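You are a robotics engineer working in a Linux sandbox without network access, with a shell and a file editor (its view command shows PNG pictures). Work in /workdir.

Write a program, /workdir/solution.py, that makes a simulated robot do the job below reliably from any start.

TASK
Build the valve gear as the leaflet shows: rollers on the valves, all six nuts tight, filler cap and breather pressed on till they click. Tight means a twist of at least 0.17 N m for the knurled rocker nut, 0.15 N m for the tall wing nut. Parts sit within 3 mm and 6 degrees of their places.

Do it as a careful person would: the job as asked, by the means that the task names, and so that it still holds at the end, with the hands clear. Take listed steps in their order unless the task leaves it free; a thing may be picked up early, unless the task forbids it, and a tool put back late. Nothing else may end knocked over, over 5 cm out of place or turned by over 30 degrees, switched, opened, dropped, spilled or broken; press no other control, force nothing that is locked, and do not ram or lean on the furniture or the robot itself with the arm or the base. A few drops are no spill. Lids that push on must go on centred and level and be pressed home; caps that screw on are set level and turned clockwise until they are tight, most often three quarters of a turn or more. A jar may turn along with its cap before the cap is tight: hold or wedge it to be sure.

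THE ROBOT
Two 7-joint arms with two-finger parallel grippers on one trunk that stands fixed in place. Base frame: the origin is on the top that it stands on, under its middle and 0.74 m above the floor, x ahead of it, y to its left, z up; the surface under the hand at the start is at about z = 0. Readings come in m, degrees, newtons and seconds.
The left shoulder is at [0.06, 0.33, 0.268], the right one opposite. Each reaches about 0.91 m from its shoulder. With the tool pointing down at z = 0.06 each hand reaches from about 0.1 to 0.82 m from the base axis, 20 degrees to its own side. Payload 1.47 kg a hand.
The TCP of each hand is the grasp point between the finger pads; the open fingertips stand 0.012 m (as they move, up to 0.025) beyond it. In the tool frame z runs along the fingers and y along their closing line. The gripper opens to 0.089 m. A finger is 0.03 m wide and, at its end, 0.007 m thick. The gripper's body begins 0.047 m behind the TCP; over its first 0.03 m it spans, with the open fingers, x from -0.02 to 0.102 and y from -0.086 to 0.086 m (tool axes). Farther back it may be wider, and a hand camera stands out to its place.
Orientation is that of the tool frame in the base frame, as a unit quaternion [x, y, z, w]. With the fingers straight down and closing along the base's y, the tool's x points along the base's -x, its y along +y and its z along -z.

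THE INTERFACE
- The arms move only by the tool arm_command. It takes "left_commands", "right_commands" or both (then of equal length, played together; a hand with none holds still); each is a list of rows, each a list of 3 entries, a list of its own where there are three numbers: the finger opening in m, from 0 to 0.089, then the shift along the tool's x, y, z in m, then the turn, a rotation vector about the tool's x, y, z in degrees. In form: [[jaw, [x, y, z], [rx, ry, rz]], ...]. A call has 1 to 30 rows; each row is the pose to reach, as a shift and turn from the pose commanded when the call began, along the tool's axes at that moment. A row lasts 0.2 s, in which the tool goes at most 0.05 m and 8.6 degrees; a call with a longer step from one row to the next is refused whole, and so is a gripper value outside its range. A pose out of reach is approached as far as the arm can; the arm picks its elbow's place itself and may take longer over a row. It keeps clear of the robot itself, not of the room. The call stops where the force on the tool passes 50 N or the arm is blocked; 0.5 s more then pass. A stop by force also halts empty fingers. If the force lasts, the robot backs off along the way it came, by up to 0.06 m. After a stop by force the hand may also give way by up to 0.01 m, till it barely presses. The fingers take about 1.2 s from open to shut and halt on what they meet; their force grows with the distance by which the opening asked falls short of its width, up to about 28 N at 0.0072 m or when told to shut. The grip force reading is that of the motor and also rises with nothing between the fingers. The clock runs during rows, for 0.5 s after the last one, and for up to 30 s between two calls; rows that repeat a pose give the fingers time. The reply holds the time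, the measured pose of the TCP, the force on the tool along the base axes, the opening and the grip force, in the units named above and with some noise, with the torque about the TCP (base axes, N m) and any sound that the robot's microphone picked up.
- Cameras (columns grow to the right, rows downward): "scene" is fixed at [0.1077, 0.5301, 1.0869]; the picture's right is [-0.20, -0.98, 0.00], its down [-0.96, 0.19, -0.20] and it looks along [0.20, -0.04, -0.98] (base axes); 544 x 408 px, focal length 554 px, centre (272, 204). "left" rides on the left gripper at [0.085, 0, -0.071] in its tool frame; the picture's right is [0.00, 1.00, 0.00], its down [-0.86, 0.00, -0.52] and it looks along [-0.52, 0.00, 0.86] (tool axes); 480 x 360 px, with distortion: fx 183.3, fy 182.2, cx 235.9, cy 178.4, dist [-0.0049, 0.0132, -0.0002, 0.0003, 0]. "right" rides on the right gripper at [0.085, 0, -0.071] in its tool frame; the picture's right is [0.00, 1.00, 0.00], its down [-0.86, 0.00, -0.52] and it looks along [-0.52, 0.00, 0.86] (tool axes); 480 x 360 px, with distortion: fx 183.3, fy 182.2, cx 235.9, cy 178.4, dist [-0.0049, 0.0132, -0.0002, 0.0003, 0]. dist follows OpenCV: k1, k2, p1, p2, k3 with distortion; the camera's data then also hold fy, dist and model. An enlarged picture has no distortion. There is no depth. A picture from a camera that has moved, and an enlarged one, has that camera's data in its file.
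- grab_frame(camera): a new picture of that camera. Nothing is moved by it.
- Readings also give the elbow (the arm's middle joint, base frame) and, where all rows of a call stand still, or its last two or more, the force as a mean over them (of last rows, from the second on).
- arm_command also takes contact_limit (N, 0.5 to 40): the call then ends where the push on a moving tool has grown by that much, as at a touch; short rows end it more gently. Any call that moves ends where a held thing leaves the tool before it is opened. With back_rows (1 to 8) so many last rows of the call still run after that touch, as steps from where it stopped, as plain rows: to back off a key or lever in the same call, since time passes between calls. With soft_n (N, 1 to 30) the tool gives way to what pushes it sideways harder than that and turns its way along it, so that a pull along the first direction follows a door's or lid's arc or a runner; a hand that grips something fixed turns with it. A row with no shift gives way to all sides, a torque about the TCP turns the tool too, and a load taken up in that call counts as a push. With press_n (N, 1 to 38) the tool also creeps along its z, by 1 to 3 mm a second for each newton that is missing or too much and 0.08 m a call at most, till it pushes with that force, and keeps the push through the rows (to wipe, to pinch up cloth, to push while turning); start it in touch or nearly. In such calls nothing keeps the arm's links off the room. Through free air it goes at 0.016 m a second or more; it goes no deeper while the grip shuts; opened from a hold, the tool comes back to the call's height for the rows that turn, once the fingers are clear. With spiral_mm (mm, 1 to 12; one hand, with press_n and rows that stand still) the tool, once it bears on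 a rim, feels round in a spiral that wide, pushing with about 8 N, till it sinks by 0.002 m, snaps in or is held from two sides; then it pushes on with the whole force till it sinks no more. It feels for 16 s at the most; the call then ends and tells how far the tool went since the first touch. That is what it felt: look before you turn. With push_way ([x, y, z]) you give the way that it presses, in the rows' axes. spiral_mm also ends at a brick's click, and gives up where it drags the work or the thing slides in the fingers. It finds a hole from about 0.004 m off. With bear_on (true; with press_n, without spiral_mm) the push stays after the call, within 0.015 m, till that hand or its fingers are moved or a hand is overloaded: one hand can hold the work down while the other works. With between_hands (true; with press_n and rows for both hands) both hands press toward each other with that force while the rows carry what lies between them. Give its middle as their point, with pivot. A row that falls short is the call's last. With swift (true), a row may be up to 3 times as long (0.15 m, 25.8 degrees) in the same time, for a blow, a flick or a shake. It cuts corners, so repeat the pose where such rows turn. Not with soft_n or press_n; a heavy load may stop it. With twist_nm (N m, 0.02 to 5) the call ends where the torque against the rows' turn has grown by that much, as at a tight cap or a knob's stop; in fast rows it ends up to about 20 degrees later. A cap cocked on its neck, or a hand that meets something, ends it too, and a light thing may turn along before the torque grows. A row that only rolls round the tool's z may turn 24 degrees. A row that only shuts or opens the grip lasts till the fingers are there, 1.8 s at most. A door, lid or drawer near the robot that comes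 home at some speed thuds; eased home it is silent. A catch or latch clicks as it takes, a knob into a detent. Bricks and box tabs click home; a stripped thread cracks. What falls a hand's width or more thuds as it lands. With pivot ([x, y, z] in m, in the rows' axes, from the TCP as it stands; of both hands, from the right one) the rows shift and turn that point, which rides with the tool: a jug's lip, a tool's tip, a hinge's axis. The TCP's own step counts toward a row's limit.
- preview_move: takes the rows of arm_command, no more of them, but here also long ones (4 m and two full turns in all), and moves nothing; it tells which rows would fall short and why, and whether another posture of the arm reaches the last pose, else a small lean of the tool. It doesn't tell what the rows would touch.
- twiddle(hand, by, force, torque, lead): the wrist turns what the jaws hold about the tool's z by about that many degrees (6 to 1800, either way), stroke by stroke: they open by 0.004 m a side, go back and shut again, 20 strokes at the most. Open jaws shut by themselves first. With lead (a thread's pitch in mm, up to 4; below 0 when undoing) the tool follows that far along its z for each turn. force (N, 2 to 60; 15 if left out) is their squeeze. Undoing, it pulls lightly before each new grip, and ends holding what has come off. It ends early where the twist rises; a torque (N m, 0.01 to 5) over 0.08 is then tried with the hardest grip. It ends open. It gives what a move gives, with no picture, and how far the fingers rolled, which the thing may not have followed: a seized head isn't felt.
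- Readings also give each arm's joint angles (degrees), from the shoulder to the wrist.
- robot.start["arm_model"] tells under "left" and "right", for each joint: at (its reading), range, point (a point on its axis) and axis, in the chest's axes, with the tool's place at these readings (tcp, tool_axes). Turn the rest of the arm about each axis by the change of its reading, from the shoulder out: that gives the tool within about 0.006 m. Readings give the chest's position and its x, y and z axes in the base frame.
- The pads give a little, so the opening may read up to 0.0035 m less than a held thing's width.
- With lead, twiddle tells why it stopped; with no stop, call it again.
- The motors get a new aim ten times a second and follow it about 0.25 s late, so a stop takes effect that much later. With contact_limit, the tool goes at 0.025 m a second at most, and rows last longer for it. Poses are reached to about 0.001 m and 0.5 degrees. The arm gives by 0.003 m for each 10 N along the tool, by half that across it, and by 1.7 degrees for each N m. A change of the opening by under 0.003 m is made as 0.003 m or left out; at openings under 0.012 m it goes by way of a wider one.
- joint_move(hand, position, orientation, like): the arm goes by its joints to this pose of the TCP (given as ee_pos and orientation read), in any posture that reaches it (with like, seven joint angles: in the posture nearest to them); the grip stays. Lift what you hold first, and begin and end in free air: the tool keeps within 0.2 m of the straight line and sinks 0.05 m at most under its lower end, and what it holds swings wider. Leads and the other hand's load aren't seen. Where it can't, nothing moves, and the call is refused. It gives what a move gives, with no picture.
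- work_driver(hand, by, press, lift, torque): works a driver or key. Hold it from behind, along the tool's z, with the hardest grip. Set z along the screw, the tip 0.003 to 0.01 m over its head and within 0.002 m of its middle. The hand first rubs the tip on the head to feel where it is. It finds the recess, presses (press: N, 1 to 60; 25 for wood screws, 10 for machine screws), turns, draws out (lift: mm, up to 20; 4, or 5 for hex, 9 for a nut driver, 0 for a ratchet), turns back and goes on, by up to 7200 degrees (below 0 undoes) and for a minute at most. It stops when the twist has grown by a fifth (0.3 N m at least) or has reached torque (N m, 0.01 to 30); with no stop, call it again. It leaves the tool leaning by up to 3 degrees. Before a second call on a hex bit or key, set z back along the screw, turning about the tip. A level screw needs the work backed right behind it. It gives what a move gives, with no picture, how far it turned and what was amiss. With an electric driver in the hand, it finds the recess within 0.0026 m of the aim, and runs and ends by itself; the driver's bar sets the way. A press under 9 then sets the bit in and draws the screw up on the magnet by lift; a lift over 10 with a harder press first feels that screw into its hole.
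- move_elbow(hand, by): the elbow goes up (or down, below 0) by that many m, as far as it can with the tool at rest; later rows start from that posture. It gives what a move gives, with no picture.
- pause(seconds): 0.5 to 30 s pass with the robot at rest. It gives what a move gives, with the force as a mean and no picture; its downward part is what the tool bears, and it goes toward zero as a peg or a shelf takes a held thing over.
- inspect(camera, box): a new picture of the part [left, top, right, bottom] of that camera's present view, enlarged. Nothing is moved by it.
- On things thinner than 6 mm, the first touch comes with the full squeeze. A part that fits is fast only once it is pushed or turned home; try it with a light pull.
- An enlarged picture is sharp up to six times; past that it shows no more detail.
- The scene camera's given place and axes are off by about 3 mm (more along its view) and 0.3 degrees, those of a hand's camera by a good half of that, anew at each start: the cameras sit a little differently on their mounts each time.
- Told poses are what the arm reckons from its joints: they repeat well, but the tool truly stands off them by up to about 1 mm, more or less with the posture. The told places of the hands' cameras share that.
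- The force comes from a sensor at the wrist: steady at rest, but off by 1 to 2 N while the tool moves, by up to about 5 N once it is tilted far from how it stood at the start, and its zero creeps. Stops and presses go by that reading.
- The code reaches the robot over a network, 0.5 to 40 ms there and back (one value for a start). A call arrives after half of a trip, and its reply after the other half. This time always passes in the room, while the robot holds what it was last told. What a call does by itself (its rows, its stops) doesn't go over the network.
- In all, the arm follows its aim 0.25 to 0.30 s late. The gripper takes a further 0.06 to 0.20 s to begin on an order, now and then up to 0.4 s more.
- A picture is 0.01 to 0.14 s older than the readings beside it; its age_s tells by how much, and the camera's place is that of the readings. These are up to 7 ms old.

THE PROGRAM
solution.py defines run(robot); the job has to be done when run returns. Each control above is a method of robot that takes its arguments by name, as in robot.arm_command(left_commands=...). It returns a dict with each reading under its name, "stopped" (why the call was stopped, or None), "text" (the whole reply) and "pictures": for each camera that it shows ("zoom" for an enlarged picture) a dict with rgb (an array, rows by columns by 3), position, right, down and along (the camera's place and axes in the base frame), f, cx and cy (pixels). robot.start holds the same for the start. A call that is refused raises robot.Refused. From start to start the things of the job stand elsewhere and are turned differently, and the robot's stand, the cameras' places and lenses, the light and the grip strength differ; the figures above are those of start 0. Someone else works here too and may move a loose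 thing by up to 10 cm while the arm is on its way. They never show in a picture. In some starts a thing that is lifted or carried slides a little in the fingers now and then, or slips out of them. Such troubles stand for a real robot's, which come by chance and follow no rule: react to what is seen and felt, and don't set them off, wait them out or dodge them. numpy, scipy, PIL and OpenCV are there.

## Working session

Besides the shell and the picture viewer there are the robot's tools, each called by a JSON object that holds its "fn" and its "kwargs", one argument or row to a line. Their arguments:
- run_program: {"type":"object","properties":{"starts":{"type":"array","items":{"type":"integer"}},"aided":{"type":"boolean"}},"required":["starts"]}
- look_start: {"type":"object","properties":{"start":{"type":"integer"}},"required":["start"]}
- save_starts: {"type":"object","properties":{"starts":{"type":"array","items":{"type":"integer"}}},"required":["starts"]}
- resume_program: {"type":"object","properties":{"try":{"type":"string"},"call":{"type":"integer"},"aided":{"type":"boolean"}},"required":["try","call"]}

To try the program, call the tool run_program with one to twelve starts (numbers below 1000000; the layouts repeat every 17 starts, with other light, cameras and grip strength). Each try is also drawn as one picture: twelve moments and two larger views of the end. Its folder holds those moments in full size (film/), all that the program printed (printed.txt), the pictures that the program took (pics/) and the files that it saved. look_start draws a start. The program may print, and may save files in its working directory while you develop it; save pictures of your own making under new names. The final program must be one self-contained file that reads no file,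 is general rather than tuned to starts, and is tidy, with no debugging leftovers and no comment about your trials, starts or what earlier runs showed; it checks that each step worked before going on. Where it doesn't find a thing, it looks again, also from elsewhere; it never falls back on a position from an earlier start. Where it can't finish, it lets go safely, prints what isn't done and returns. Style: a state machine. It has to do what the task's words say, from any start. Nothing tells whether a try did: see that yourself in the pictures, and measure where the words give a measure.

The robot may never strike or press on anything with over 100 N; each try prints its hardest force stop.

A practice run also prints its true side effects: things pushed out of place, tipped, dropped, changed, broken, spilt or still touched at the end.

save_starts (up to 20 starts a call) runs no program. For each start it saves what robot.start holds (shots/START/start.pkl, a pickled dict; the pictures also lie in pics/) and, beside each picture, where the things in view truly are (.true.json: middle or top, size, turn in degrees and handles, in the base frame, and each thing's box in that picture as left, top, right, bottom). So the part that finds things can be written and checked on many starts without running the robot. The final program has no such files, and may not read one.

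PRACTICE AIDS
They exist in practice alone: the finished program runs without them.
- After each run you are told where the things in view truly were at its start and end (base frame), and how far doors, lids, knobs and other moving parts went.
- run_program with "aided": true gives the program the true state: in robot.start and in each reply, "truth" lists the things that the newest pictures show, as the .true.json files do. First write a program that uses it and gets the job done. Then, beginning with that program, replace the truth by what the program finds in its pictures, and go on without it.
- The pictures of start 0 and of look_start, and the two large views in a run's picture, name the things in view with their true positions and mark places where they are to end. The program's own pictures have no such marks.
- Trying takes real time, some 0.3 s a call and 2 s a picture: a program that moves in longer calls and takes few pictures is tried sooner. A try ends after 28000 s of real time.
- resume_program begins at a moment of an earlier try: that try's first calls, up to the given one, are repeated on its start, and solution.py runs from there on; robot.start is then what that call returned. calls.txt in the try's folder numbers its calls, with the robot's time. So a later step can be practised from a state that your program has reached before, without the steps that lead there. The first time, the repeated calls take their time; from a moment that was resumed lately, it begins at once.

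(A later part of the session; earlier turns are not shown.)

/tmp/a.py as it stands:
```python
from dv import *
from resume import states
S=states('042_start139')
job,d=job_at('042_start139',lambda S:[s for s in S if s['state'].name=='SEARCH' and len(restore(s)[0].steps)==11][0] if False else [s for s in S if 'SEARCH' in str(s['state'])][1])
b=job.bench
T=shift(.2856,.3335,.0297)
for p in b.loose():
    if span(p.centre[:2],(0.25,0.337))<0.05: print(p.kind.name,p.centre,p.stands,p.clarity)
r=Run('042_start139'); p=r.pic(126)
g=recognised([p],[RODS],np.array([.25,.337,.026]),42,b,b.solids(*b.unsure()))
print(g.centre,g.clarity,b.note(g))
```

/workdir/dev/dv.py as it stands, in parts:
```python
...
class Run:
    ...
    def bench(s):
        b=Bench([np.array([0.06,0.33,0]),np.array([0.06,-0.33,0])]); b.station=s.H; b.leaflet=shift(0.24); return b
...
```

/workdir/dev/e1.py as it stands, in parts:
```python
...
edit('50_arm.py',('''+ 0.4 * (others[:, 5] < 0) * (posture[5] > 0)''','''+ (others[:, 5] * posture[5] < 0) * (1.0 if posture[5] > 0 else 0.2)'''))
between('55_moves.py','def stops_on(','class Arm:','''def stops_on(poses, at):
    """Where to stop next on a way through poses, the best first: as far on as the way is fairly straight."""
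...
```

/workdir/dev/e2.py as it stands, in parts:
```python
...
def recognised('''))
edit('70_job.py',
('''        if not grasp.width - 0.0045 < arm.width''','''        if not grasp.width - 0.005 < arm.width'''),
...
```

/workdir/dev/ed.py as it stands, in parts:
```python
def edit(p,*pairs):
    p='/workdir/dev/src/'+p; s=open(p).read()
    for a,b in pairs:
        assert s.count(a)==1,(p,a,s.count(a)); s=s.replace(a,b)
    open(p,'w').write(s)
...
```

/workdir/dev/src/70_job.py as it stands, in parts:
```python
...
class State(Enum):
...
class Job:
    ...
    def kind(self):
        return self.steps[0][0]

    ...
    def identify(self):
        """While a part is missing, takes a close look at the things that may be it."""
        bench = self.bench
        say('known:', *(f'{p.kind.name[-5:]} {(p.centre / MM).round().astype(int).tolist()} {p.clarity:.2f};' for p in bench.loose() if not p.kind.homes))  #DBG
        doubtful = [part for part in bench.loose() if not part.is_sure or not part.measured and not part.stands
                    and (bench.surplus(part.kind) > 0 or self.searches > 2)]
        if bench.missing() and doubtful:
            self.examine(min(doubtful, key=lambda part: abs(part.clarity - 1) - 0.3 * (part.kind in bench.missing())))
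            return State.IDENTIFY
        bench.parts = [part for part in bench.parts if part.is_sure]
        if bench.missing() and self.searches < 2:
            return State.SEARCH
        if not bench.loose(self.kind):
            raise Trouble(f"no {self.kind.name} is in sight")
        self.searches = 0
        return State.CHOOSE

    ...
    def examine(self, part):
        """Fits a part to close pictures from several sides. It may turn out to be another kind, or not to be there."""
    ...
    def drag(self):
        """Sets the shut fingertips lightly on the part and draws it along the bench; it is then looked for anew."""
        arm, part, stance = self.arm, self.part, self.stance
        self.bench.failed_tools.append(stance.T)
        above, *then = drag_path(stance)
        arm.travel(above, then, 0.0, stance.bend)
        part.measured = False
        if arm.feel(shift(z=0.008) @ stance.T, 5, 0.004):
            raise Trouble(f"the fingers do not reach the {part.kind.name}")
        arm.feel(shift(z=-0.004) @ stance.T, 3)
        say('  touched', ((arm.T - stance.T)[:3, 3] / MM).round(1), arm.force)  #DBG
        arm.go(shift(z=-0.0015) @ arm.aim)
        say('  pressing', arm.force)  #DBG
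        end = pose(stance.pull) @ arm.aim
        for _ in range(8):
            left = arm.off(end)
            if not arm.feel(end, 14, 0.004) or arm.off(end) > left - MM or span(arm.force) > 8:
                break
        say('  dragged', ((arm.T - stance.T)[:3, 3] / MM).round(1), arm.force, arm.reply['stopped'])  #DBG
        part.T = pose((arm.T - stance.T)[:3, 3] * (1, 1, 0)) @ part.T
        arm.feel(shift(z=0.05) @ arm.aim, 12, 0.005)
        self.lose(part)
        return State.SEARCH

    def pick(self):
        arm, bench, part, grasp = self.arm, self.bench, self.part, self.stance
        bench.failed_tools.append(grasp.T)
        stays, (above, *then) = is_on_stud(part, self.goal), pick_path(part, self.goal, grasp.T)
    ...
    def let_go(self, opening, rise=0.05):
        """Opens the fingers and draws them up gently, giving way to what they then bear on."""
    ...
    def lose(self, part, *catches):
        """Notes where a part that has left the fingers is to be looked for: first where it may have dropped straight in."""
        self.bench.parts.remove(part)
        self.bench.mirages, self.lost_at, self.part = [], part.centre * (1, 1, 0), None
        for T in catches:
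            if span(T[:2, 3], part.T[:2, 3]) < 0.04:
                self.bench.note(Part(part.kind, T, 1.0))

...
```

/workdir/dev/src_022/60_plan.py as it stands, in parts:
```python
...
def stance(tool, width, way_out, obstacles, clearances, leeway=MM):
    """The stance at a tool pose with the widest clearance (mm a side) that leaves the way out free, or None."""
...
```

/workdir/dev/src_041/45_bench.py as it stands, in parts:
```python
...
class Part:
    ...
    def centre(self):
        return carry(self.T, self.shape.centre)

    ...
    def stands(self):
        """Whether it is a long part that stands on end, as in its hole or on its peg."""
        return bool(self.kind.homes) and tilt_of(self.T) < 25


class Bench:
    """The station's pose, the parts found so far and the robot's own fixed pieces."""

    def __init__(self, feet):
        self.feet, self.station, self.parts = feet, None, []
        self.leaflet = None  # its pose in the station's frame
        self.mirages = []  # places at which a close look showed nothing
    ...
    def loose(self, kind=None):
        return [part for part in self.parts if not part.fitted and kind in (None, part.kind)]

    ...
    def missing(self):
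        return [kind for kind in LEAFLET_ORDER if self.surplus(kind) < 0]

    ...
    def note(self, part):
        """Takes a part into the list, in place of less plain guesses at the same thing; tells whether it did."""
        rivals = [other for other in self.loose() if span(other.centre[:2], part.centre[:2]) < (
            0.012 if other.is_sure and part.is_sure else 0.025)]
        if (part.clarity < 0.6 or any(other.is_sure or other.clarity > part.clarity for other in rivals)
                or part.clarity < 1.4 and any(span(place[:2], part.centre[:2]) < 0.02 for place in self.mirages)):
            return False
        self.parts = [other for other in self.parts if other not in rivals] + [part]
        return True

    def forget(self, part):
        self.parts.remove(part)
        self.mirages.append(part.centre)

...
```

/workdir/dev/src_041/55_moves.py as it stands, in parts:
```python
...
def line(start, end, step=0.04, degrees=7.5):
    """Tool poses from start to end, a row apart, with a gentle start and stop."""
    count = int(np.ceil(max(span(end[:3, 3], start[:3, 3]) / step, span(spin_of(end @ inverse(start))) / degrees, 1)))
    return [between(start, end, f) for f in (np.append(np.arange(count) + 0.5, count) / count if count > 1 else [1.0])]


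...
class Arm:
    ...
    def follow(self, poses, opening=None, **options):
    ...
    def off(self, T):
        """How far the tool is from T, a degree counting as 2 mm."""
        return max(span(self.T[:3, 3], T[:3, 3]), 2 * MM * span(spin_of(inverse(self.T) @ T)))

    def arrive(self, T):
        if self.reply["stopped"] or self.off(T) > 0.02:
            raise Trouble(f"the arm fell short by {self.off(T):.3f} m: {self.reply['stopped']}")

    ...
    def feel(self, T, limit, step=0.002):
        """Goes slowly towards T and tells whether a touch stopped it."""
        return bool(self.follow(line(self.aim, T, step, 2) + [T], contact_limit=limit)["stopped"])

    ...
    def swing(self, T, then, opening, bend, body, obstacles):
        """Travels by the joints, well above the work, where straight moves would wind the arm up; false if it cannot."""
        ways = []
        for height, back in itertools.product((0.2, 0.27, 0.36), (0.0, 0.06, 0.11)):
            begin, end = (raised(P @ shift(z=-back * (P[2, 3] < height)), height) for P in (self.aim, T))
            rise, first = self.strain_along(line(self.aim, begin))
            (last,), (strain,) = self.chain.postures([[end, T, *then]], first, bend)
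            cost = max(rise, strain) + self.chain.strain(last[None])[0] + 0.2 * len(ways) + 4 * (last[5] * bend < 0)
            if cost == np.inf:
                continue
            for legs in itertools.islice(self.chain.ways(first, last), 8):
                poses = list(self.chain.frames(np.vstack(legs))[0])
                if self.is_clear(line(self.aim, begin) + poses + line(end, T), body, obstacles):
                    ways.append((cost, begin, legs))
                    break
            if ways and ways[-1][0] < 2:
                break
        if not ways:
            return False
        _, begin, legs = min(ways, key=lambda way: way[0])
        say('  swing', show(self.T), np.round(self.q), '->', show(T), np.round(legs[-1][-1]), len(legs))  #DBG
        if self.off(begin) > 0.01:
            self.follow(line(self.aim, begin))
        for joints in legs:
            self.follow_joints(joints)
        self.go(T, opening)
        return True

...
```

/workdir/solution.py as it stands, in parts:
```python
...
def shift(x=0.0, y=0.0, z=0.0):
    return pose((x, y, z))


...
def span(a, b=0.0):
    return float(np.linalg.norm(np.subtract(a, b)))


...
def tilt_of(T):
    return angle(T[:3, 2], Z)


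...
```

```bash
cd /workdir; cat > /tmp/e.py <<'E'
from ed import *
edit('45_bench.py',
('''        return bool(self.kind.homes) and tilt_of(self.T) < 25
''','''        return bool(self.kind.homes) and tilt_of(self.T) < 25

    def may_be(self, guess):
        """Whether a new guess may be at this very part, and not at one beside it or at its foot."""
        apart = self.centre - guess.centre
        if self.is_sure and guess.is_sure:
            return span(apart[:2]) < 0.012 and not (self.stands and not guess.stands and apart[2] > 0.02)
        return span(apart[:2]) < 0.025
'''),
('''        rivals = [other for other in self.loose() if span(other.centre[:2], part.centre[:2]) < (
            0.012 if other.is_sure and part.is_sure else 0.025)]
''','''        rivals = [other for other in self.loose() if other.may_be(part)]
'''))
edit('70_job.py',
('''            self.examine(min(doubtful, key=lambda part: abs(part.clarity - 1) - 0.3 * (part.kind in bench.missing())))
            return State.IDENTIFY
''','''            guess = min(doubtful, key=lambda part: abs(part.clarity - 1) - 0.3 * (part.kind in bench.missing()))
            try:
                self.examine(guess)
            except Trouble:  # the camera cannot get at it
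                bench.forget(guess)
            return State.IDENTIFY
'''),
('''        arm.feel(shift(z=0.05) @ arm.aim, 12, 0.005)
        self.lose(part)
        return State.SEARCH
''','''        self.lose(part)
        if arm.feel(shift(z=0.05) @ arm.aim, 12, 0.005):  # the fingers are caught: they go back the way they came
            arm.feel(shift(z=0.001) @ stance.T, 20, 0.004)
            self.let_go(0.0)
        return State.SEARCH
'''))
edit('55_moves.py',
('''        if self.off(begin) > 0.01:
            self.follow(line(self.aim, begin))
''','''        if self.off(begin) > 0.01 and self.follow(line(self.aim, begin))["stopped"] and self.T[2, 3] < 0.15:
            self.arrive(begin)
'''))
E
cd dev; PYTHONPATH=. python3 /tmp/e.py; cd ..; ./py /tmp/a.py 2>&1 | tail -2; python3 dev/build.py final; python3 dev/lint.py; diff solution.py dev/final_041.py
```

```text
   recognised [126] 42 pushrod <(285.8,333.3,28.8) yaw -97.7 tilt 87.9 m144 e0.69 t0.97> shrod:144
[0.2511 0.3381 0.03  ] 1.6463431336061534 True
unused globals []
unused methods ['get_ready', 'search', 'identify', 'choose', 'measure', 'plan', 'drag', 'pick', 'fit', 'fasten', 'leave', 'slip_out', 'twiddle', 'strokes', 'press', 'check', 'recover', 'finish']
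long lines []
836,842d835
<     def may_be(self, guess):
<         """Whether a new guess may be at this very part, and not at one beside it or at its foot."""
<         apart = self.centre - guess.centre
<         if self.is_sure and guess.is_sure:
<             return span(apart[:2]) < 0.012 and not (self.stands and not guess.stands and apart[2] > 0.02)
<         return span(apart[:2]) < 0.025
< 
892c885,886
<         rivals = [other for other in self.loose() if other.may_be(part)]
---
>         rivals = [other for other in self.loose() if span(other.centre[:2], part.centre[:2]) < (
>             0.012 if other.is_sure and part.is_sure else 0.025)]
1230,1231c1224
<     height = max(centre[2], bench.floor(centre) + shape.height(T))
<     return centred(shape, T, picture.on_level(picture.project(centre), height))
---
>     return centred(shape, T, picture.on_level(picture.project(centre), max(centre[2], bench.floor(centre) + shape.height(T))))
1606,1607c1599,1600
<         if self.off(begin) > 0.01 and self.follow(line(self.aim, begin))["stopped"] and self.T[2, 3] < 0.15:
<             self.arrive(begin)
---
>         if self.off(begin) > 0.01:
>             self.follow(line(self.aim, begin))
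2172,2176c2165
<             guess = min(doubtful, key=lambda part: abs(part.clarity - 1) - 0.3 * (part.kind in bench.missing()))
<             try:
<                 self.examine(guess)
<             except Trouble:  # the camera cannot get at it
<                 bench.forget(guess)
---
>             self.examine(min(doubtful, key=lambda part: abs(part.clarity - 1) - 0.3 * (part.kind in bench.missing())))
2291a2281
>         arm.feel(shift(z=0.05) @ arm.aim, 12, 0.005)
2293,2295d2282
<         if arm.feel(shift(z=0.05) @ arm.aim, 12, 0.005):  # the fingers are caught: they go back the way they came
<             arm.feel(shift(z=0.001) @ stance.T, 20, 0.004)
<             self.let_go(0.0)
2501c2488
<             raise Trouble(f"the {part.kind.name} is not tight yet: {reply['stopped']}")
---
>             raise Trouble(f"the {part.kind.name} does not get tight")
```

{"fn": "run_program", "kwargs": {
  "starts": [157,158,159,160,161,162,163,164,165,166]
}}

```text
start 157: the program ran to its end; ended at 2161 s after 941 calls; force stops 0; side effects: none; picture: runs/043_start157/film.png
truly, at the start (base frame, m): pushrod middle [0.276, 0.28, 0.039], turned -90.0 degrees; rocker arm middle [0.113, 0.696, 0.01], turned 74.0 degrees; pushrod middle [0.276, 0.24, 0.039], turned -90.0 degrees; rocker arm middle [0.191, 0.761, 0.01], turned 86.0 degrees; pushrod middle [0.276, 0.2, 0.039], turned -90.0 degrees; rocker arm middle [0.411, 0.417, 0.011], turned -110.0 degrees; pushrod middle [0.276, 0.16, 0.039], turned -90.0 degrees; rocker arm middle [0.068, 0.502, 0.01], turned 109.0 degrees; pushrod guide middle [0.359, 0.441, 0.005], turned -116.0 degrees; pushrod guide middle [0.437, 0.42, 0.005], turned -117.0 degrees; cork gasket middle [0.392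, 0.575, 0.01], turned 79.0 degrees; clear rocker cover middle [0.412, 0.253, 0.043], turned -90.0 degrees; knurled rocker nut middle [0.33, 0.725, 0.011], turned 90.0 degrees; knurled rocker nut middle [0.125, 0.401, 0.008], turned -99.0 degrees; knurled rocker nut middle [0.302, 0.442, 0.008], turned 173.0 degrees; knurled rocker nut middle [0.049, 0.591, 0.008], turned 157.0 degrees
truly, at the end (base frame, m): rocker arm middle [0.241, 0.382, 0.088], turned -90.0 degrees; rocker arm middle [0.241, 0.503, 0.088], turned -90.0 degrees; pushrod middle [0.265, 0.423, 0.049], turned -22.0 degrees; rocker arm middle [0.241, 0.463, 0.088], turned -90.0 degrees; pushrod middle [0.265, 0.382, 0.049], turned -18.0 degrees; rocker arm middle [0.24, 0.422, 0.088], turned -91.0 degrees; pushrod guide middle [0.265, 0.402, 0.055], turned 90.0 degrees; pushrod guide middle [0.266, 0.482, 0.055], turned 90.0 degrees; cork gasket middle [0.241, 0.443, 0.052], turned 90.0 degrees; clear rocker cover middle [0.24, 0.443, 0.097], turned -90.0 degrees; knurled rocker nut middle [0.24, 0.503, 0.101], turned -9.0 degrees; knurled rocker nut middle [0.24, 0.423, 0.101], turned -3.0 degrees; knurled rocker nut middle [0.24, 0.462, 0.101], turned -89.0 degrees; knurled rocker nut middle [0.24, 0.383, 0.101], turned -110.0 degrees; tall wing nut middle [0.24, 0.538, 0.098], turned 77.0 degrees; tall wing nut middle [0.24, 0.347, 0.098], turned 117.0 degrees

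start 158: the program ran to its end; ended at 2271 s after 1006 calls; force stops 0; side effects: none; picture: runs/043_start158/film.png
truly, at the start (base frame, m): pushrod middle [0.326, 0.03, 0.039], turned -90.0 degrees; rocker arm middle [0.224, 0.223, 0.013], turned -19.0 degrees; pushrod middle [0.326, -0.01, 0.039], turned -90.0 degrees; rocker arm middle [0.328, 0.435, 0.018], turned -90.0 degrees; pushrod middle [0.326, -0.05, 0.039], turned -90.0 degrees; rocker arm middle [0.116, 0.237, 0.01], turned -57.0 degrees; pushrod middle [0.326, -0.09, 0.039], turned -90.0 degrees; rocker arm middle [0.089, 0.123, 0.01], turned -34.0 degrees; pushrod guide middle [0.461, 0.208, 0.005], turned -2.0 degrees; pushrod guide middle [0.375, 0.238, 0.005], turned 175.0 degrees; cork gasket middle [0.45, 0.377, 0.014], turned -90.0 degrees; clear rocker cover middle [0.439, 0.035, 0.043], turned -91.0 degrees; knurled rocker nut middle [0.276, 0.384, 0.012], turned 23.0 degrees; knurled rocker nut middle [0.366, 0.186, 0.008], turned 67.0 degrees; knurled rocker nut middle [0.181, 0.378, 0.008], turned 175.0 degrees; tall wing nut middle [0.254, 0.025, 0.062], turned -90.0 degrees
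truly, at the end (base frame, m): pushrod middle [0.315, 0.253, 0.049], turned -65.0 degrees; rocker arm middle [0.291, 0.172, 0.088], turned -90.0 degrees; pushrod middle [0.315, 0.213, 0.049], turned -69.0 degrees; rocker arm middle [0.291, 0.212, 0.088], turned -91.0 degrees; pushrod middle [0.316, 0.172, 0.049], turned -113.0 degrees; rocker arm middle [0.291, 0.252, 0.088], turned -90.0 degrees; pushrod middle [0.315, 0.132, 0.049], turned -143.0 degrees; rocker arm middle [0.291, 0.132, 0.088], turned -90.0 degrees; pushrod guide middle [0.316, 0.152, 0.055], turned 89.0 degrees; pushrod guide middle [0.316, 0.232, 0.055], turned 90.0 degrees; cork gasket middle [0.291, 0.192, 0.052], turned 90.0 degrees; clear rocker cover middle [0.29, 0.193, 0.097], turned -90.0 degrees; knurled rocker nut middle [0.29, 0.132, 0.101], turned 13.0 degrees; knurled rocker nut middle [0.29, 0.253, 0.101], turned 58.0 degrees; knurled rocker nut middle [0.29, 0.172, 0.101], turned 178.0 degrees; knurled rocker nut middle [0.29, 0.212, 0.101], turned 113.0 degrees
Setback in PICK: the rocker is no longer where it was
Setback in PICK: the arm fell short by 0.021 m: None
Setback in DRAG: the arm fell short by 0.038 m: None
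Setback in FASTEN: the knurled nut is not tight yet: the arm has no room for the strokes
Setback in PICK: the wing nut did not come up

start 159: the program ran to its end; ended at 1905 s after 843 calls; force stops 0; side effects: none; picture: runs/043_start159/film.png
truly, at the start (base frame, m): pushrod middle [0.326, 0.23, 0.039], turned -90.0 degrees; rocker arm middle [0.35, 0.696, 0.013], turned -179.0 degrees; pushrod middle [0.326, 0.19, 0.039], turned -90.0 degrees; rocker arm middle [0.155, 0.692, 0.01], turned -39.0 degrees; pushrod middle [0.326, 0.15, 0.039], turned -90.0 degrees; rocker arm middle [0.134, 0.527, 0.01], turned -136.0 degrees; pushrod middle [0.326, 0.11, 0.039], turned -90.0 degrees; rocker arm middle [0.266, 0.531, 0.012], turned 79.0 degrees; pushrod guide middle [0.187, 0.305, 0.005], turned 141.0 degrees; pushrod guide middle [0.491, 0.419, 0.005], turned 56.0 degrees; cork gasket middle [0.45, 0.577, 0.014], turned -90.0 degrees; clear rocker cover middle [0.426, 0.177, 0.043], turned -76.0 degrees; knurled rocker nut middle [0.333, 0.523, 0.008], turned -83.0 degrees; knurled rocker nut middle [0.141, 0.629, 0.008], turned -49.0 degrees; knurled rocker nut middle [0.267, 0.586, 0.012], turned -87.0 degrees; knurled rocker nut middle [0.365, 0.478, 0.008], turned 90.0 degrees
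truly, at the end (base frame, m): rocker arm middle [0.291, 0.412, 0.088], turned -90.0 degrees; pushrod middle [0.315, 0.412, 0.049], turned -85.0 degrees; rocker arm middle [0.291, 0.453, 0.088], turned -90.0 degrees; pushrod middle [0.315, 0.373, 0.049], turned -81.0 degrees; rocker arm middle [0.29, 0.333, 0.088], turned -90.0 degrees; pushrod middle [0.315, 0.333, 0.049], turned -149.0 degrees; rocker arm middle [0.291, 0.372, 0.088], turned -91.0 degrees; pushrod guide middle [0.315, 0.352, 0.055], turned 90.0 degrees; pushrod guide middle [0.315, 0.433, 0.055], turned 90.0 degrees; cork gasket middle [0.45, 0.577, 0.014], turned -90.0 degrees; clear rocker cover middle [0.426, 0.177, 0.043], turned -76.0 degrees; knurled rocker nut middle [0.29, 0.332, 0.101], turned -173.0 degrees; knurled rocker nut middle [0.146, 0.337, 0.008], turned -45.0 degrees; knurled rocker nut middle [0.29, 0.412, 0.101], turned -126.0 degrees; knurled rocker nut middle [0.29, 0.373, 0.101], turned 101.0 degrees; tall wing nut middle [0.254, 0.225, 0.062], turned -90.0 degrees
Setback in FASTEN: the knurled nut is not tight yet: the grip shut on nothing
Setback in PLAN: no grasp reaches the knurled nut
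Setback in PLAN: no grasp reaches the knurled nut
Setback in PLAN: no grasp reaches the knurled nut
Setback in PLAN: no grasp reaches the knurled nut
Setback in PLAN: no grasp reaches the knurled nut
Setback in PLAN: no grasp reaches the knurled nut
Setback in PLAN: no grasp reaches the knurled nut
Setback in PLAN: no grasp reaches the knurled nut
Setback in PLAN: no grasp reaches the knurled nut
Setback in PLAN: no grasp reaches the knurled nut
Setback in PLAN: no grasp reaches the knurled nut
Not done: knurled nut (1), gasket (1), cover (1), wing nut (2), breather (1), filler cap (1)

start 160: the program ran to its end; ended at 2424 s after 1067 calls; force stops 0; side effects: none; picture: runs/043_start160/film.png
truly, at the start (base frame, m): pushrod middle [0.326, 0.231, 0.039], turned -90.0 degrees; rocker arm middle [0.363, 0.573, 0.014], turned 149.0 degrees; pushrod middle [0.326, 0.191, 0.039], turned -90.0 degrees; rocker arm middle [0.274, 0.596, 0.016], turned -89.0 degrees; pushrod middle [0.326, 0.151, 0.039], turned -90.0 degrees; rocker arm middle [0.454, 0.352, 0.01], turned -107.0 degrees; pushrod middle [0.326, 0.111, 0.039], turned -90.0 degrees; rocker arm middle [0.461, 0.425, 0.01], turned -41.0 degrees; pushrod guide middle [0.383, 0.422, 0.005], turned -10.0 degrees; pushrod guide middle [0.143, 0.459, 0.005], turned 151.0 degrees; cork gasket middle [0.45, 0.578, 0.014], turned -90.0 degrees; clear rocker cover middle [0.409, 0.203, 0.043], turned -95.0 degrees; knurled rocker nut middle [0.153, 0.643, 0.008], turned -180.0 degrees; knurled rocker nut middle [0.242, 0.663, 0.012], turned 14.0 degrees; knurled rocker nut middle [0.177, 0.525, 0.008], turned 34.0 degrees; knurled rocker nut middle [0.161, 0.366, 0.008], turned -149.0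 degrees
truly, at the end (base frame, m): pushrod middle [0.315, 0.453, 0.049], turned -24.0 degrees; rocker arm middle [0.29, 0.453, 0.088], turned -90.0 degrees; pushrod middle [0.315, 0.413, 0.049], turned -2.0 degrees; rocker arm middle [0.291, 0.413, 0.088], turned -90.0 degrees; pushrod middle [0.315, 0.372, 0.049], turned -61.0 degrees; rocker arm middle [0.291, 0.373, 0.088], turned -90.0 degrees; pushrod middle [0.315, 0.332, 0.049], turned -135.0 degrees; rocker arm middle [0.291, 0.332, 0.088], turned -90.0 degrees; pushrod guide middle [0.316, 0.352, 0.055], turned 90.0 degrees; pushrod guide middle [0.314, 0.432, 0.055], turned -90.0 degrees; cork gasket middle [0.29, 0.393, 0.052], turned 90.0 degrees; clear rocker cover middle [0.29, 0.393, 0.097], turned -90.0 degrees; knurled rocker nut middle [0.29, 0.333, 0.101], turned 100.0 degrees; knurled rocker nut middle [0.29, 0.373, 0.101], turned 98.0 degrees; knurled rocker nut middle [0.29, 0.413, 0.101], turned 172.0 degrees; knurled rocker nut middle [0.29, 0.453, 0.101], turned 1.0 degrees
Setback in PICK: the arm fell short by 0.001 m: stopped in row 2 (left hand): the held thing left the tool; the commanded pose is now the measured one
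Setback in PICK: the rocker did not come up
Setback in PICK: the fingers did not close on the rocker
Setback in PICK: the arm fell short by 0.023 m: None

start 161: the program ran to its end; ended at 2116 s after 911 calls; force stops 0; side effects: none; picture: runs/043_start161/film.png
truly, at the start (base frame, m): pushrod middle [0.326, 0.13, 0.039], turned -90.0 degrees; rocker arm middle [0.37, 0.624, 0.01], turned 89.0 degrees; pushrod middle [0.326, 0.09, 0.039], turned -90.0 degrees; rocker arm middle [0.183, 0.346, 0.01], turned -42.0 degrees; pushrod middle [0.326, 0.05, 0.039], turned -90.0 degrees; rocker arm middle [0.328, 0.495, 0.018], turned -90.0 degrees; pushrod middle [0.326, 0.01, 0.039], turned -90.0 degrees; rocker arm middle [0.306, 0.425, 0.014], turned -161.0 degrees; pushrod guide middle [0.366, 0.345, 0.005], turned -103.0 degrees; pushrod guide middle [0.154, 0.262, 0.005], turned -167.0 degrees; cork gasket middle [0.45, 0.477, 0.014], turned -90.0 degrees; clear rocker cover middle [0.451, 0.097, 0.043], turned -88.0 degrees; knurled rocker nut middle [0.164, 0.625, 0.008], turned -113.0 degrees; knurled rocker nut middle [0.13, 0.505, 0.008], turned -136.0 degrees; knurled rocker nut middle [0.364, 0.555, 0.012], turned -117.0 degrees; knurled rocker nut middle [0.07, 0.418, 0.008], turned 21.0 degrees
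truly, at the end (base frame, m): pushrod middle [0.315, 0.353, 0.049], turned -80.0 degrees; rocker arm middle [0.291, 0.273, 0.088], turned -91.0 degrees; pushrod middle [0.315, 0.313, 0.049], turned -81.0 degrees; rocker arm middle [0.291, 0.352, 0.088], turned -90.0 degrees; pushrod middle [0.315, 0.272, 0.049], turned -79.0 degrees; rocker arm middle [0.291, 0.312, 0.088], turned -90.0 degrees; pushrod middle [0.316, 0.232, 0.049], turned -123.0 degrees; rocker arm middle [0.291, 0.232, 0.088], turned -90.0 degrees; pushrod guide middle [0.316, 0.252, 0.055], turned -90.0 degrees; pushrod guide middle [0.316, 0.333, 0.055], turned -90.0 degrees; cork gasket middle [0.29, 0.293, 0.052], turned 90.0 degrees; clear rocker cover middle [0.29, 0.292, 0.097], turned -90.0 degrees; knurled rocker nut middle [0.29, 0.233, 0.101], turned -16.0 degrees; knurled rocker nut middle [0.29, 0.352, 0.101], turned -68.0 degrees; knurled rocker nut middle [0.29, 0.273, 0.101], turned -137.0 degrees; knurled rocker nut middle [0.29, 0.312, 0.101], turned -159.0 degrees
Setback in PICK: the rocker did not come up
Setback in FIT: the rocker has turned in the fingers

start 162: the program ran to its end; ended at 2158 s after 954 calls; force stops 0; side effects: none; picture: runs/043_start162/film.png
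truly, at the start (base frame, m): pushrod middle [0.276, 0.381, 0.039], turned -90.0 degrees; rocker arm middle [0.053, 0.762, 0.01], turned -14.0 degrees; pushrod middle [0.276, 0.341, 0.039], turned -90.0 degrees; rocker arm middle [0.229, 0.805, 0.015], turned 101.0 degrees; pushrod middle [0.276, 0.301, 0.039], turned -90.0 degrees; rocker arm middle [0.326, 0.491, 0.01], turned -18.0 degrees; pushrod middle [0.276, 0.261, 0.039], turned -90.0 degrees; rocker arm middle [0.16, 0.558, 0.01], turned -79.0 degrees; pushrod guide middle [0.325, 0.619, 0.005], turned 107.0 degrees; pushrod guide middle [0.402, 0.518, 0.005], turned 26.0 degrees; cork gasket middle [0.4, 0.728, 0.014], turned -90.0 degrees; clear rocker cover middle [0.383, 0.328, 0.043], turned -81.0 degrees; knurled rocker nut middle [0.041, 0.59, 0.008], turned -139.0 degrees; knurled rocker nut middle [0.093, 0.567, 0.008], turned 57.0 degrees; knurled rocker nut middle [0.269, 0.668, 0.01], turned 170.0 degrees; knurled rocker nut middle [0.148, 0.865, 0.008], turned 79.0 degrees
truly, at the end (base frame, m): pushrod middle [0.265, 0.602, 0.049], turned -27.0 degrees; rocker arm middle [0.241, 0.563, 0.088], turned -90.0 degrees; pushrod middle [0.265, 0.563, 0.049], turned 173.0 degrees; rocker arm middle [0.24, 0.603, 0.088], turned -90.0 degrees; pushrod middle [0.265, 0.523, 0.049], turned 82.0 degrees; rocker arm middle [0.24, 0.523, 0.088], turned -90.0 degrees; pushrod middle [0.265, 0.483, 0.049], turned -40.0 degrees; rocker arm middle [0.241, 0.483, 0.088], turned -90.0 degrees; pushrod guide middle [0.265, 0.503, 0.055], turned 90.0 degrees; pushrod guide middle [0.265, 0.583, 0.055], turned 90.0 degrees; cork gasket middle [0.369, 0.572, 0.051], turned -168.0 degrees; clear rocker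 cover middle [0.383, 0.328, 0.043], turned -81.0 degrees; knurled rocker nut middle [0.24, 0.603, 0.101], turned 2.0 degrees; knurled rocker nut middle [0.24, 0.483, 0.101], turned 12.0 degrees; knurled rocker nut middle [0.24, 0.523, 0.101], turned -48.0 degrees; knurled rocker nut middle [0.24, 0.563, 0.101], turned 172.0 degrees
Setback in FIT: the pushrod does not go home
Setback in FIT: the pushrod does not go home
Setback in FIT: the arm fell short by 0.200 m: stopped (left hand): the held thing left the tool; the commanded pose is now the measured one
Setback in IDENTIFY: no gasket is in sight
Setback in IDENTIFY: no gasket is in sight
Setback in IDENTIFY: no gasket is in sight
Setback in IDENTIFY: no gasket is in sight
Setback in IDENTIFY: no gasket is in sight
Not done: gasket (1), cover (1), wing nut (2), breather (1), filler cap (1)

start 163: the program ran to its end; ended at 1957 s after 857 calls; force stops 0; side effects: none; picture: runs/043_start163/film.png
truly, at the start (base frame, m): pushrod middle [0.326, 0.331, 0.039], turned -90.0 degrees; rocker arm middle [0.369, 0.833, 0.01], turned 96.0 degrees; pushrod middle [0.326, 0.291, 0.039], turned -90.0 degrees; rocker arm middle [0.116, 0.781, 0.01], turned 77.0 degrees; pushrod middle [0.326, 0.251, 0.039], turned -90.0 degrees; rocker arm middle [0.284, 0.742, 0.016], turned -74.0 degrees; pushrod middle [0.326, 0.211, 0.039], turned -90.0 degrees; rocker arm middle [0.202, 0.581, 0.01], turned -23.0 degrees; pushrod guide middle [0.118, 0.574, 0.005], turned 54.0 degrees; pushrod guide middle [0.137, 0.465, 0.005], turned -77.0 degrees; cork gasket middle [0.45, 0.678, 0.014], turned -90.0 degrees; clear rocker cover middle [0.427, 0.385, 0.043], turned -81.0 degrees; knurled rocker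 nut middle [0.217, 0.682, 0.008], turned -91.0 degrees; knurled rocker nut middle [0.253, 0.826, 0.008], turned 104.0 degrees; knurled rocker nut middle [0.085, 0.668, 0.008], turned 124.0 degrees; knurled rocker nut middle [0.288, 0.629, 0.008], turned 83.0 degrees
truly, at the end (base frame, m): rocker arm middle [0.291, 0.432, 0.088], turned -90.0 degrees; rocker arm middle [0.29, 0.553, 0.088], turned -90.0 degrees; rocker arm middle [0.291, 0.473, 0.088], turned -90.0 degrees; pushrod middle [0.315, 0.433, 0.049], turned 163.0 degrees; rocker arm middle [0.29, 0.513, 0.088], turned -90.0 degrees; pushrod guide middle [0.315, 0.453, 0.055], turned 90.0 degrees; pushrod guide middle [0.316, 0.533, 0.055], turned -90.0 degrees; cork gasket middle [0.29, 0.492, 0.052], turned 90.0 degrees; clear rocker cover middle [0.29, 0.493, 0.097], turned -90.0 degrees; knurled rocker nut middle [0.29, 0.473, 0.101], turned 27.0 degrees; knurled rocker nut middle [0.29, 0.433, 0.101], turned -135.0 degrees; knurled rocker nut middle [0.29, 0.553, 0.101], turned -177.0 degrees; knurled rocker nut middle [0.29, 0.513, 0.101], turned 48.0 degrees; tall wing nut middle [0.29, 0.589, 0.098], turned 83.0 degrees; tall wing nut middle [0.29, 0.397, 0.098], turned 86.0 degrees; oil filler cap middle [0.29, 0.493, 0.14], turned -123.0 degrees
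Setback in PICK: the arm fell short by 0.176 m: stopped in row 3 (left hand): the arm was blocked (arm near the robot's body); the commanded pose is now the measured one
Setback in PICK: the knurled nut is no longer where it was
Setback in PICK: the gasket did not come up

start 164: the program ran to its end; ended at 2203 s after 952 calls; force stops 0; side effects: none; picture: runs/043_start164/film.png
truly, at the start (base frame, m): pushrod middle [0.276, 0.18, 0.039], turned -90.0 degrees; rocker arm middle [0.389, 0.664, 0.01], turned 106.0 degrees; pushrod middle [0.276, 0.14, 0.039], turned -90.0 degrees; rocker arm middle [0.162, 0.42, 0.01], turned 78.0 degrees; pushrod middle [0.276, 0.1, 0.039], turned -90.0 degrees; rocker arm middle [0.105, 0.525, 0.01], turned 71.0 degrees; pushrod middle [0.276, 0.06, 0.039], turned -90.0 degrees; rocker arm middle [0.3, 0.472, 0.01], turned 72.0 degrees; pushrod guide middle [0.398, 0.36, 0.005], turned 134.0 degrees; pushrod guide middle [0.316, 0.292, 0.005], turned -118.0 degrees; cork gasket middle [0.4, 0.527, 0.014], turned -90.0 degrees; clear rocker cover middle [0.4, 0.167, 0.043], turned -90.0 degrees; knurled rocker nut middle [0.501, 0.586, 0.008], turned 155.0 degrees; knurled rocker nut middle [0.323, 0.525, 0.009], turned 123.0 degrees; knurled rocker nut middle [0.134, 0.646, 0.008], turned -132.0 degrees; knurled rocker nut middle [0.082, 0.459, 0.008], turned -81.0 degrees
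truly, at the end (base frame, m): pushrod middle [0.265, 0.403, 0.049], turned -24.0 degrees; rocker arm middle [0.24, 0.323, 0.088], turned -90.0 degrees; pushrod middle [0.265, 0.362, 0.049], turned -95.0 degrees; rocker arm middle [0.241, 0.402, 0.088], turned -90.0 degrees; pushrod middle [0.265, 0.323, 0.049], turned -85.0 degrees; rocker arm middle [0.241, 0.283, 0.088], turned -90.0 degrees; pushrod middle [0.265, 0.282, 0.049], turned 12.0 degrees; rocker arm middle [0.24, 0.362, 0.088], turned -90.0 degrees; pushrod guide middle [0.266, 0.303, 0.055], turned 90.0 degrees; pushrod guide middle [0.264, 0.382, 0.055], turned 90.0 degrees; cork gasket middle [0.241, 0.343, 0.052], turned 90.0 degrees; clear rocker cover middle [0.24, 0.342, 0.097], turned -90.0 degrees; knurled rocker nut middle [0.24, 0.323, 0.101], turned 35.0 degrees; knurled rocker nut middle [0.24, 0.362, 0.101], turned 67.0 degrees; knurled rocker nut middle [0.24, 0.283, 0.101], turned -60.0 degrees; knurled rocker nut middle [0.24, 0.403, 0.101], turned -85.0 degrees
Setback in FASTEN: the knurled nut is not tight yet: the arm has no room for the strokes

start 165: the program ran to its end; ended at 2071 s after 844 calls; force stops 0; side effects: none; picture: runs/043_start165/film.png
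truly, at the start (base frame, m): pushrod middle [0.326, -0.069, 0.039], turned -90.0 degrees; rocker arm middle [0.137, 0.404, 0.01], turned 125.0 degrees; pushrod middle [0.326, -0.109, 0.039], turned -90.0 degrees; rocker arm middle [0.102, 0.215, 0.01], turned 28.0 degrees; pushrod middle [0.326, -0.149, 0.039], turned -90.0 degrees; rocker arm middle [0.395, 0.076, 0.01], turned 84.0 degrees; pushrod middle [0.326, -0.189, 0.039], turned -90.0 degrees; rocker arm middle [0.167, 0.03, 0.01], turned -170.0 degrees; pushrod guide middle [0.41, 0.132, 0.005], turned -139.0 degrees; pushrod guide middle [0.35, 0.219, 0.005], turned 178.0 degrees; cork gasket middle [0.45, 0.278, 0.014], turned -90.0 degrees; clear rocker cover middle [0.432, -0.112, 0.043], turned -103.0 degrees; knurled rocker nut middle [0.233, 0.25, 0.012], turned -146.0 degrees; knurled rocker nut middle [0.392, 0.436, 0.008], turned -180.0 degrees; knurled rocker nut middle [0.276, 0.321, 0.012], turned -43.0 degrees; knurled rocker nut middle [0.157, 0.132, 0.008], turned -108.0 degrees
truly, at the end (base frame, m): pushrod middle [0.315, 0.153, 0.049], turned -65.0 degrees; rocker arm middle [0.29, 0.152, 0.088], turned -90.0 degrees; pushrod middle [0.315, 0.112, 0.049], turned -66.0 degrees; rocker arm middle [0.29, 0.072, 0.088], turned -90.0 degrees; pushrod middle [0.315, 0.072, 0.049], turned 48.0 degrees; rocker arm middle [0.291, 0.033, 0.088], turned -90.0 degrees; pushrod middle [0.315, 0.033, 0.049], turned 21.0 degrees; rocker arm middle [0.291, 0.112, 0.088], turned -90.0 degrees; pushrod guide middle [0.315, 0.132, 0.055], turned -90.0 degrees; pushrod guide middle [0.315, 0.052, 0.055], turned 90.0 degrees; cork gasket middle [0.29, 0.092, 0.052], turned 90.0 degrees; clear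 rocker cover middle [0.29, 0.093, 0.097], turned -90.0 degrees; knurled rocker nut middle [0.29, 0.113, 0.101], turned 102.0 degrees; knurled rocker nut middle [0.29, 0.073, 0.101], turned 89.0 degrees; knurled rocker nut middle [0.29, 0.033, 0.101], turned 46.0 degrees; knurled rocker nut middle [0.29, 0.153, 0.101], turned -123.0 degrees
Setback in PICK: the fingers were stopped 0.044 m short of the knurled nut
Setback in FASTEN: the knurled nut is not tight yet: the grip shut on nothing

start 166: the program ran to its end; ended at 1966 s after 825 calls; force stops 0; side effects: none; picture: runs/043_start166/film.png
truly, at the start (base frame, m): pushrod middle [0.326, 0.331, 0.039], turned -90.0 degrees; rocker arm middle [0.462, 0.797, 0.012], turned -94.0 degrees; pushrod middle [0.326, 0.291, 0.039], turned -90.0 degrees; rocker arm middle [0.084, 0.521, 0.01], turned 40.0 degrees; pushrod middle [0.326, 0.251, 0.039], turned -90.0 degrees; rocker arm middle [0.133, 0.447, 0.01], turned -124.0 degrees; pushrod middle [0.326, 0.211, 0.039], turned -90.0 degrees; rocker arm middle [0.18, 0.805, 0.01], turned -120.0 degrees; pushrod guide middle [0.453, 0.459, 0.005], turned -56.0 degrees; pushrod guide middle [0.499, 0.495, 0.005], turned -90.0 degrees; cork gasket middle [0.442, 0.654, 0.014], turned -87.0 degrees; clear rocker cover middle [0.444, 0.284, 0.043], turned -86.0 degrees; knurled rocker nut middle [0.383, 0.485, 0.008], turned 132.0 degrees; knurled rocker nut middle [0.113, 0.678, 0.008], turned -174.0 degrees; knurled rocker nut middle [0.121, 0.744, 0.008], turned -52.0 degrees; knurled rocker nut middle [0.356, 0.813, 0.008], turned 30.0 degrees
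truly, at the end (base frame, m): rocker arm middle [0.29, 0.553, 0.088], turned -91.0 degrees; rocker arm middle [0.29, 0.433, 0.088], turned -90.0 degrees; rocker arm middle [0.29, 0.473, 0.088], turned -90.0 degrees; pushrod middle [0.315, 0.433, 0.049], turned 14.0 degrees; rocker arm middle [0.29, 0.513, 0.088], turned -90.0 degrees; pushrod guide middle [0.316, 0.453, 0.055], turned 90.0 degrees; pushrod guide middle [0.315, 0.533, 0.055], turned 91.0 degrees; cork gasket middle [0.29, 0.493, 0.052], turned -90.0 degrees; clear rocker cover middle [0.29, 0.492, 0.097], turned -90.0 degrees; knurled rocker nut middle [0.29, 0.513, 0.101], turned -177.0 degrees; knurled rocker nut middle [0.29, 0.433, 0.101], turned 113.0 degrees; knurled rocker nut middle [0.29, 0.553, 0.101], turned -37.0 degrees; knurled rocker nut middle [0.29, 0.473, 0.101], turned -143.0 degrees; tall wing nut middle [0.29, 0.589, 0.098], turned 102.0 degrees; tall wing nut middle [0.29, 0.397, 0.098], turned -83.0 degrees; oil filler cap middle [0.29, 0.492, 0.14], turned -103.0 degrees
Setback in PICK: the pushrod guide is no longer where it was
Setback in LAY_DOWN: the arm fell short by 0.163 m: stopped in row 7 (left hand): the held thing left the tool; the commanded pose is now the measured one
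Setback in PICK: the arm fell short by 0.001 m: stopped in row 2 (left hand): the held thing left the tool; the commanded pose is now the measured one
```

View /workdir/runs/043_start162/film.png

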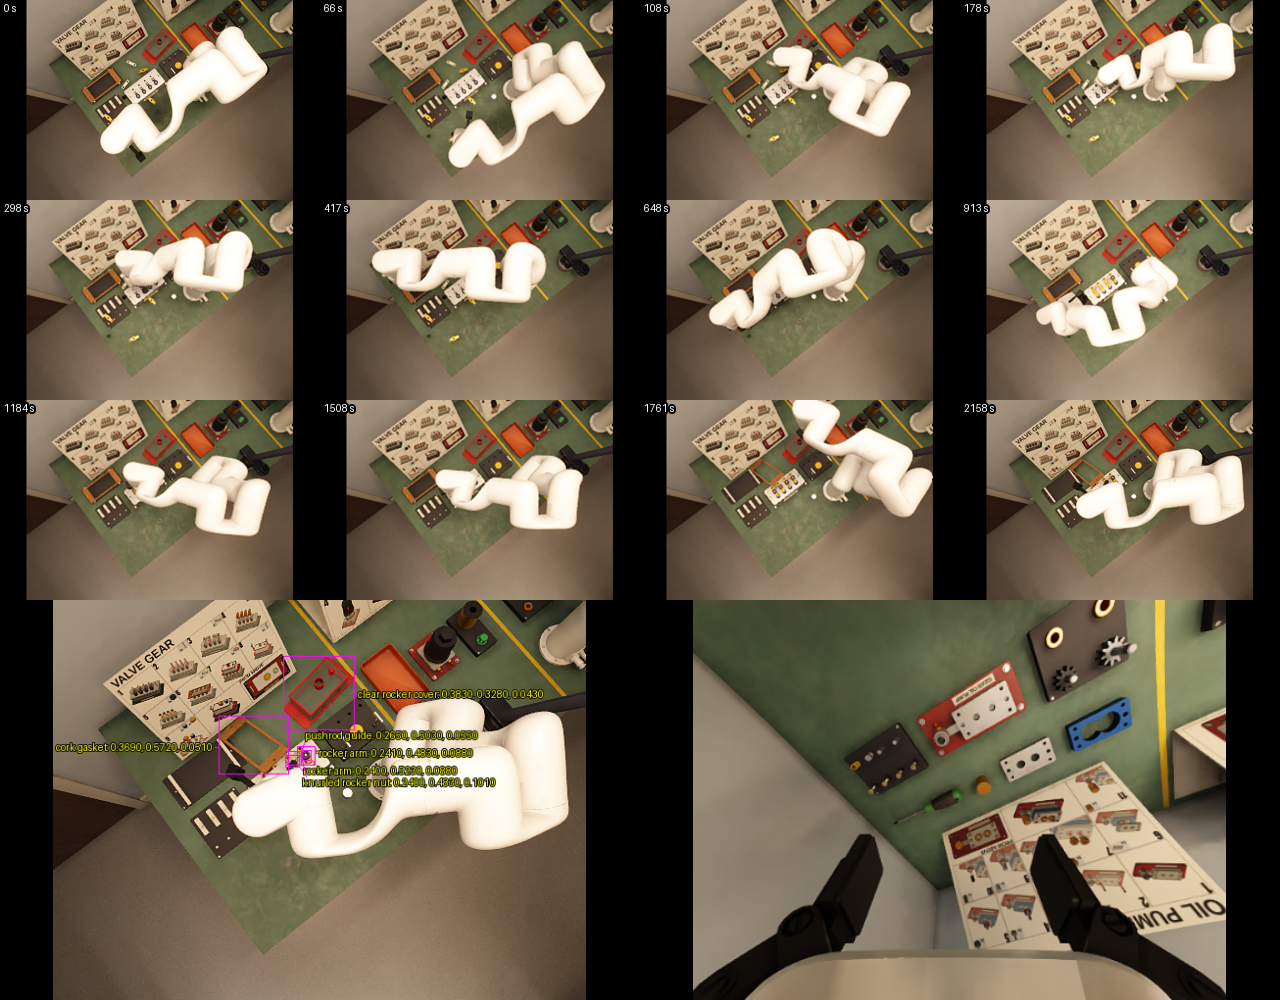

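View /workdir/runs/043_start159/film.png

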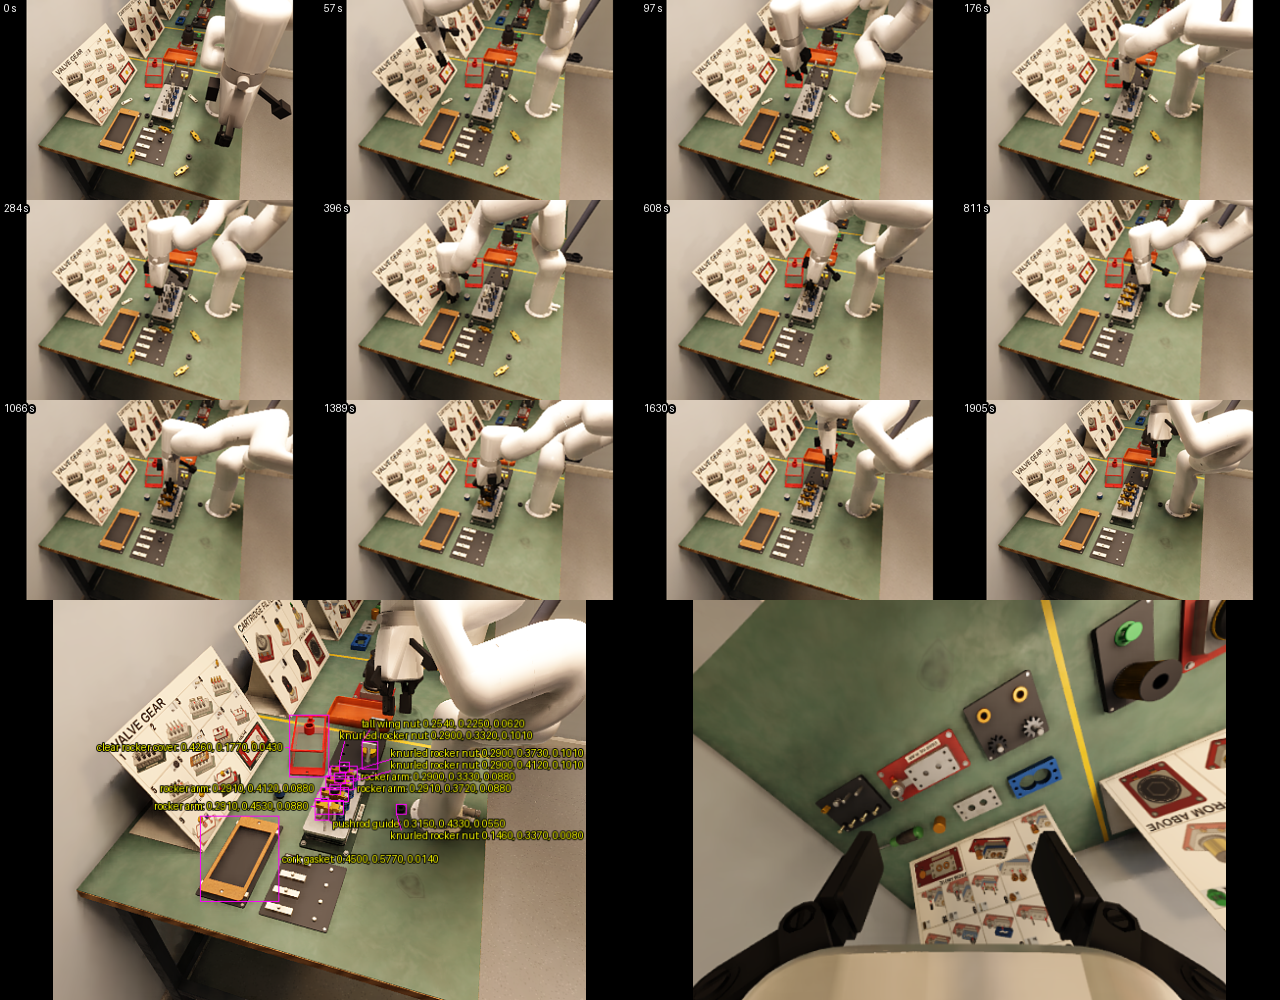

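```bash
cd /workdir; ls runs/043_start159 runs/043_start162; grep -n "twiddle" runs/043_start159/calls.txt | cut -c1-200; sed -n 1,3p runs/043_start159/calls.txt | cut -c1-300; ls runs/043_start159/pics | wc -l
```

```text
runs/043_start159:
calls.txt
film
film.png
pics
printed.txt
solution.py

runs/043_start162:
calls.txt
film
film.png
pics
printed.txt
solution.py
446:446 769.5 s twiddle
485:485 870.7 s twiddle
487:487 910.2 s twiddle
489:489 949.8 s twiddle
491:491 989.6 s twiddle
493:493 1003.3 s twiddle
516:516 1065.7 s twiddle
518:518 1104.5 s twiddle
520:520 1143.6 s twiddle
522:522 1184.2 s twiddle
524:524 1217.0 s twiddle
561:561 1308.4 s twiddle
563:563 1349.0 s twiddle
565:565 1389.3 s twiddle
567:567 1440.5 s twiddle
569:569 1454.7 s twiddle
1 3.0 s joint_move
2 6.1 s joint_move
3 8.3 s joint_move
488
```

```bash
cd /workdir; sed -n '425,470p' runs/043_start159/calls.txt | tr '\n' ';'; echo; ls runs/043_start159/pics | grep png | tr '\n' ' ' | cut -c1-4000 | tr ' ' '\n' | awk -F_ '$1>=420 && $1<=486' | tr '\n' ' '; ls runs/043_start159/film; cat runs/043_start159/pics/$(ls runs/043_start159/pics | grep json | sed -n 100p)
```

```text
425 717.6 s arm_command;426 719.0 s arm_command;427 720.0 s arm_command;428 723.2 s arm_command;429 723.2 s inspect;430 724.2 s preview_move;431 726.6 s arm_command;432 726.6 s inspect;433 727.7 s arm_command;434 729.3 s arm_command;435 731.5 s arm_command;436 732.8 s arm_command;437 735.4 s arm_command;438 736.4 s arm_command;439 736.5 s inspect;440 739.7 s arm_command;441 740.7 s arm_command;442 744.3 s arm_command;443 744.3 s inspect;444 745.5 s arm_command;445 747.4 s arm_command;446 769.5 s twiddle;447 771.1 s arm_command;448 772.1 s arm_command;449 775.3 s arm_command;450 778.1 s arm_command;451 779.6 s arm_command;452 779.6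 s inspect;453 783.4 s arm_command;454 783.4 s inspect;455 790.3 s arm_command;456 790.3 s inspect;457 793.2 s preview_move;458 795.5 s arm_command;459 798.1 s joint_move;460 800.7 s arm_command;461 803.9 s arm_command;462 806.0 s arm_command;463 807.0 s arm_command;464 808.2 s arm_command;465 811.2 s arm_command;466 813.4 s arm_command;467 813.5 s inspect;468 813.8 s inspect;469 815.0 s preview_move;470 818.9 s arm_command;
424_zoom.png 431_zoom.png 438_zoom.png 440_zoom.png 443_zoom.png 446_zoom.png 453_zoom.png 457_zoom.png 463_zoom.png 466_zoom.png 468_zoom.png 470_zoom.png 472_zoom.png 475_zoom.png 482_zoom.png 486_zoom.png 00_0s.png
01_57s.png
02_97s.png
03_176s.png
04_284s.png
05_396s.png
06_608s.png
07_811s.png
08_1066s.png
09_1389s.png
10_1630s.png
11_1905s.png
{"position": [0.2496, 0.4469, 0.158], "right": [-0.9807, 0.1952, -0.0016], "down": [0.1673, 0.8445, 0.5087], "along": [0.1006, 0.4987, -0.8609], "f": 572.5, "cx": 242.9, "cy": 54.5, "age_s": 0.045}
```

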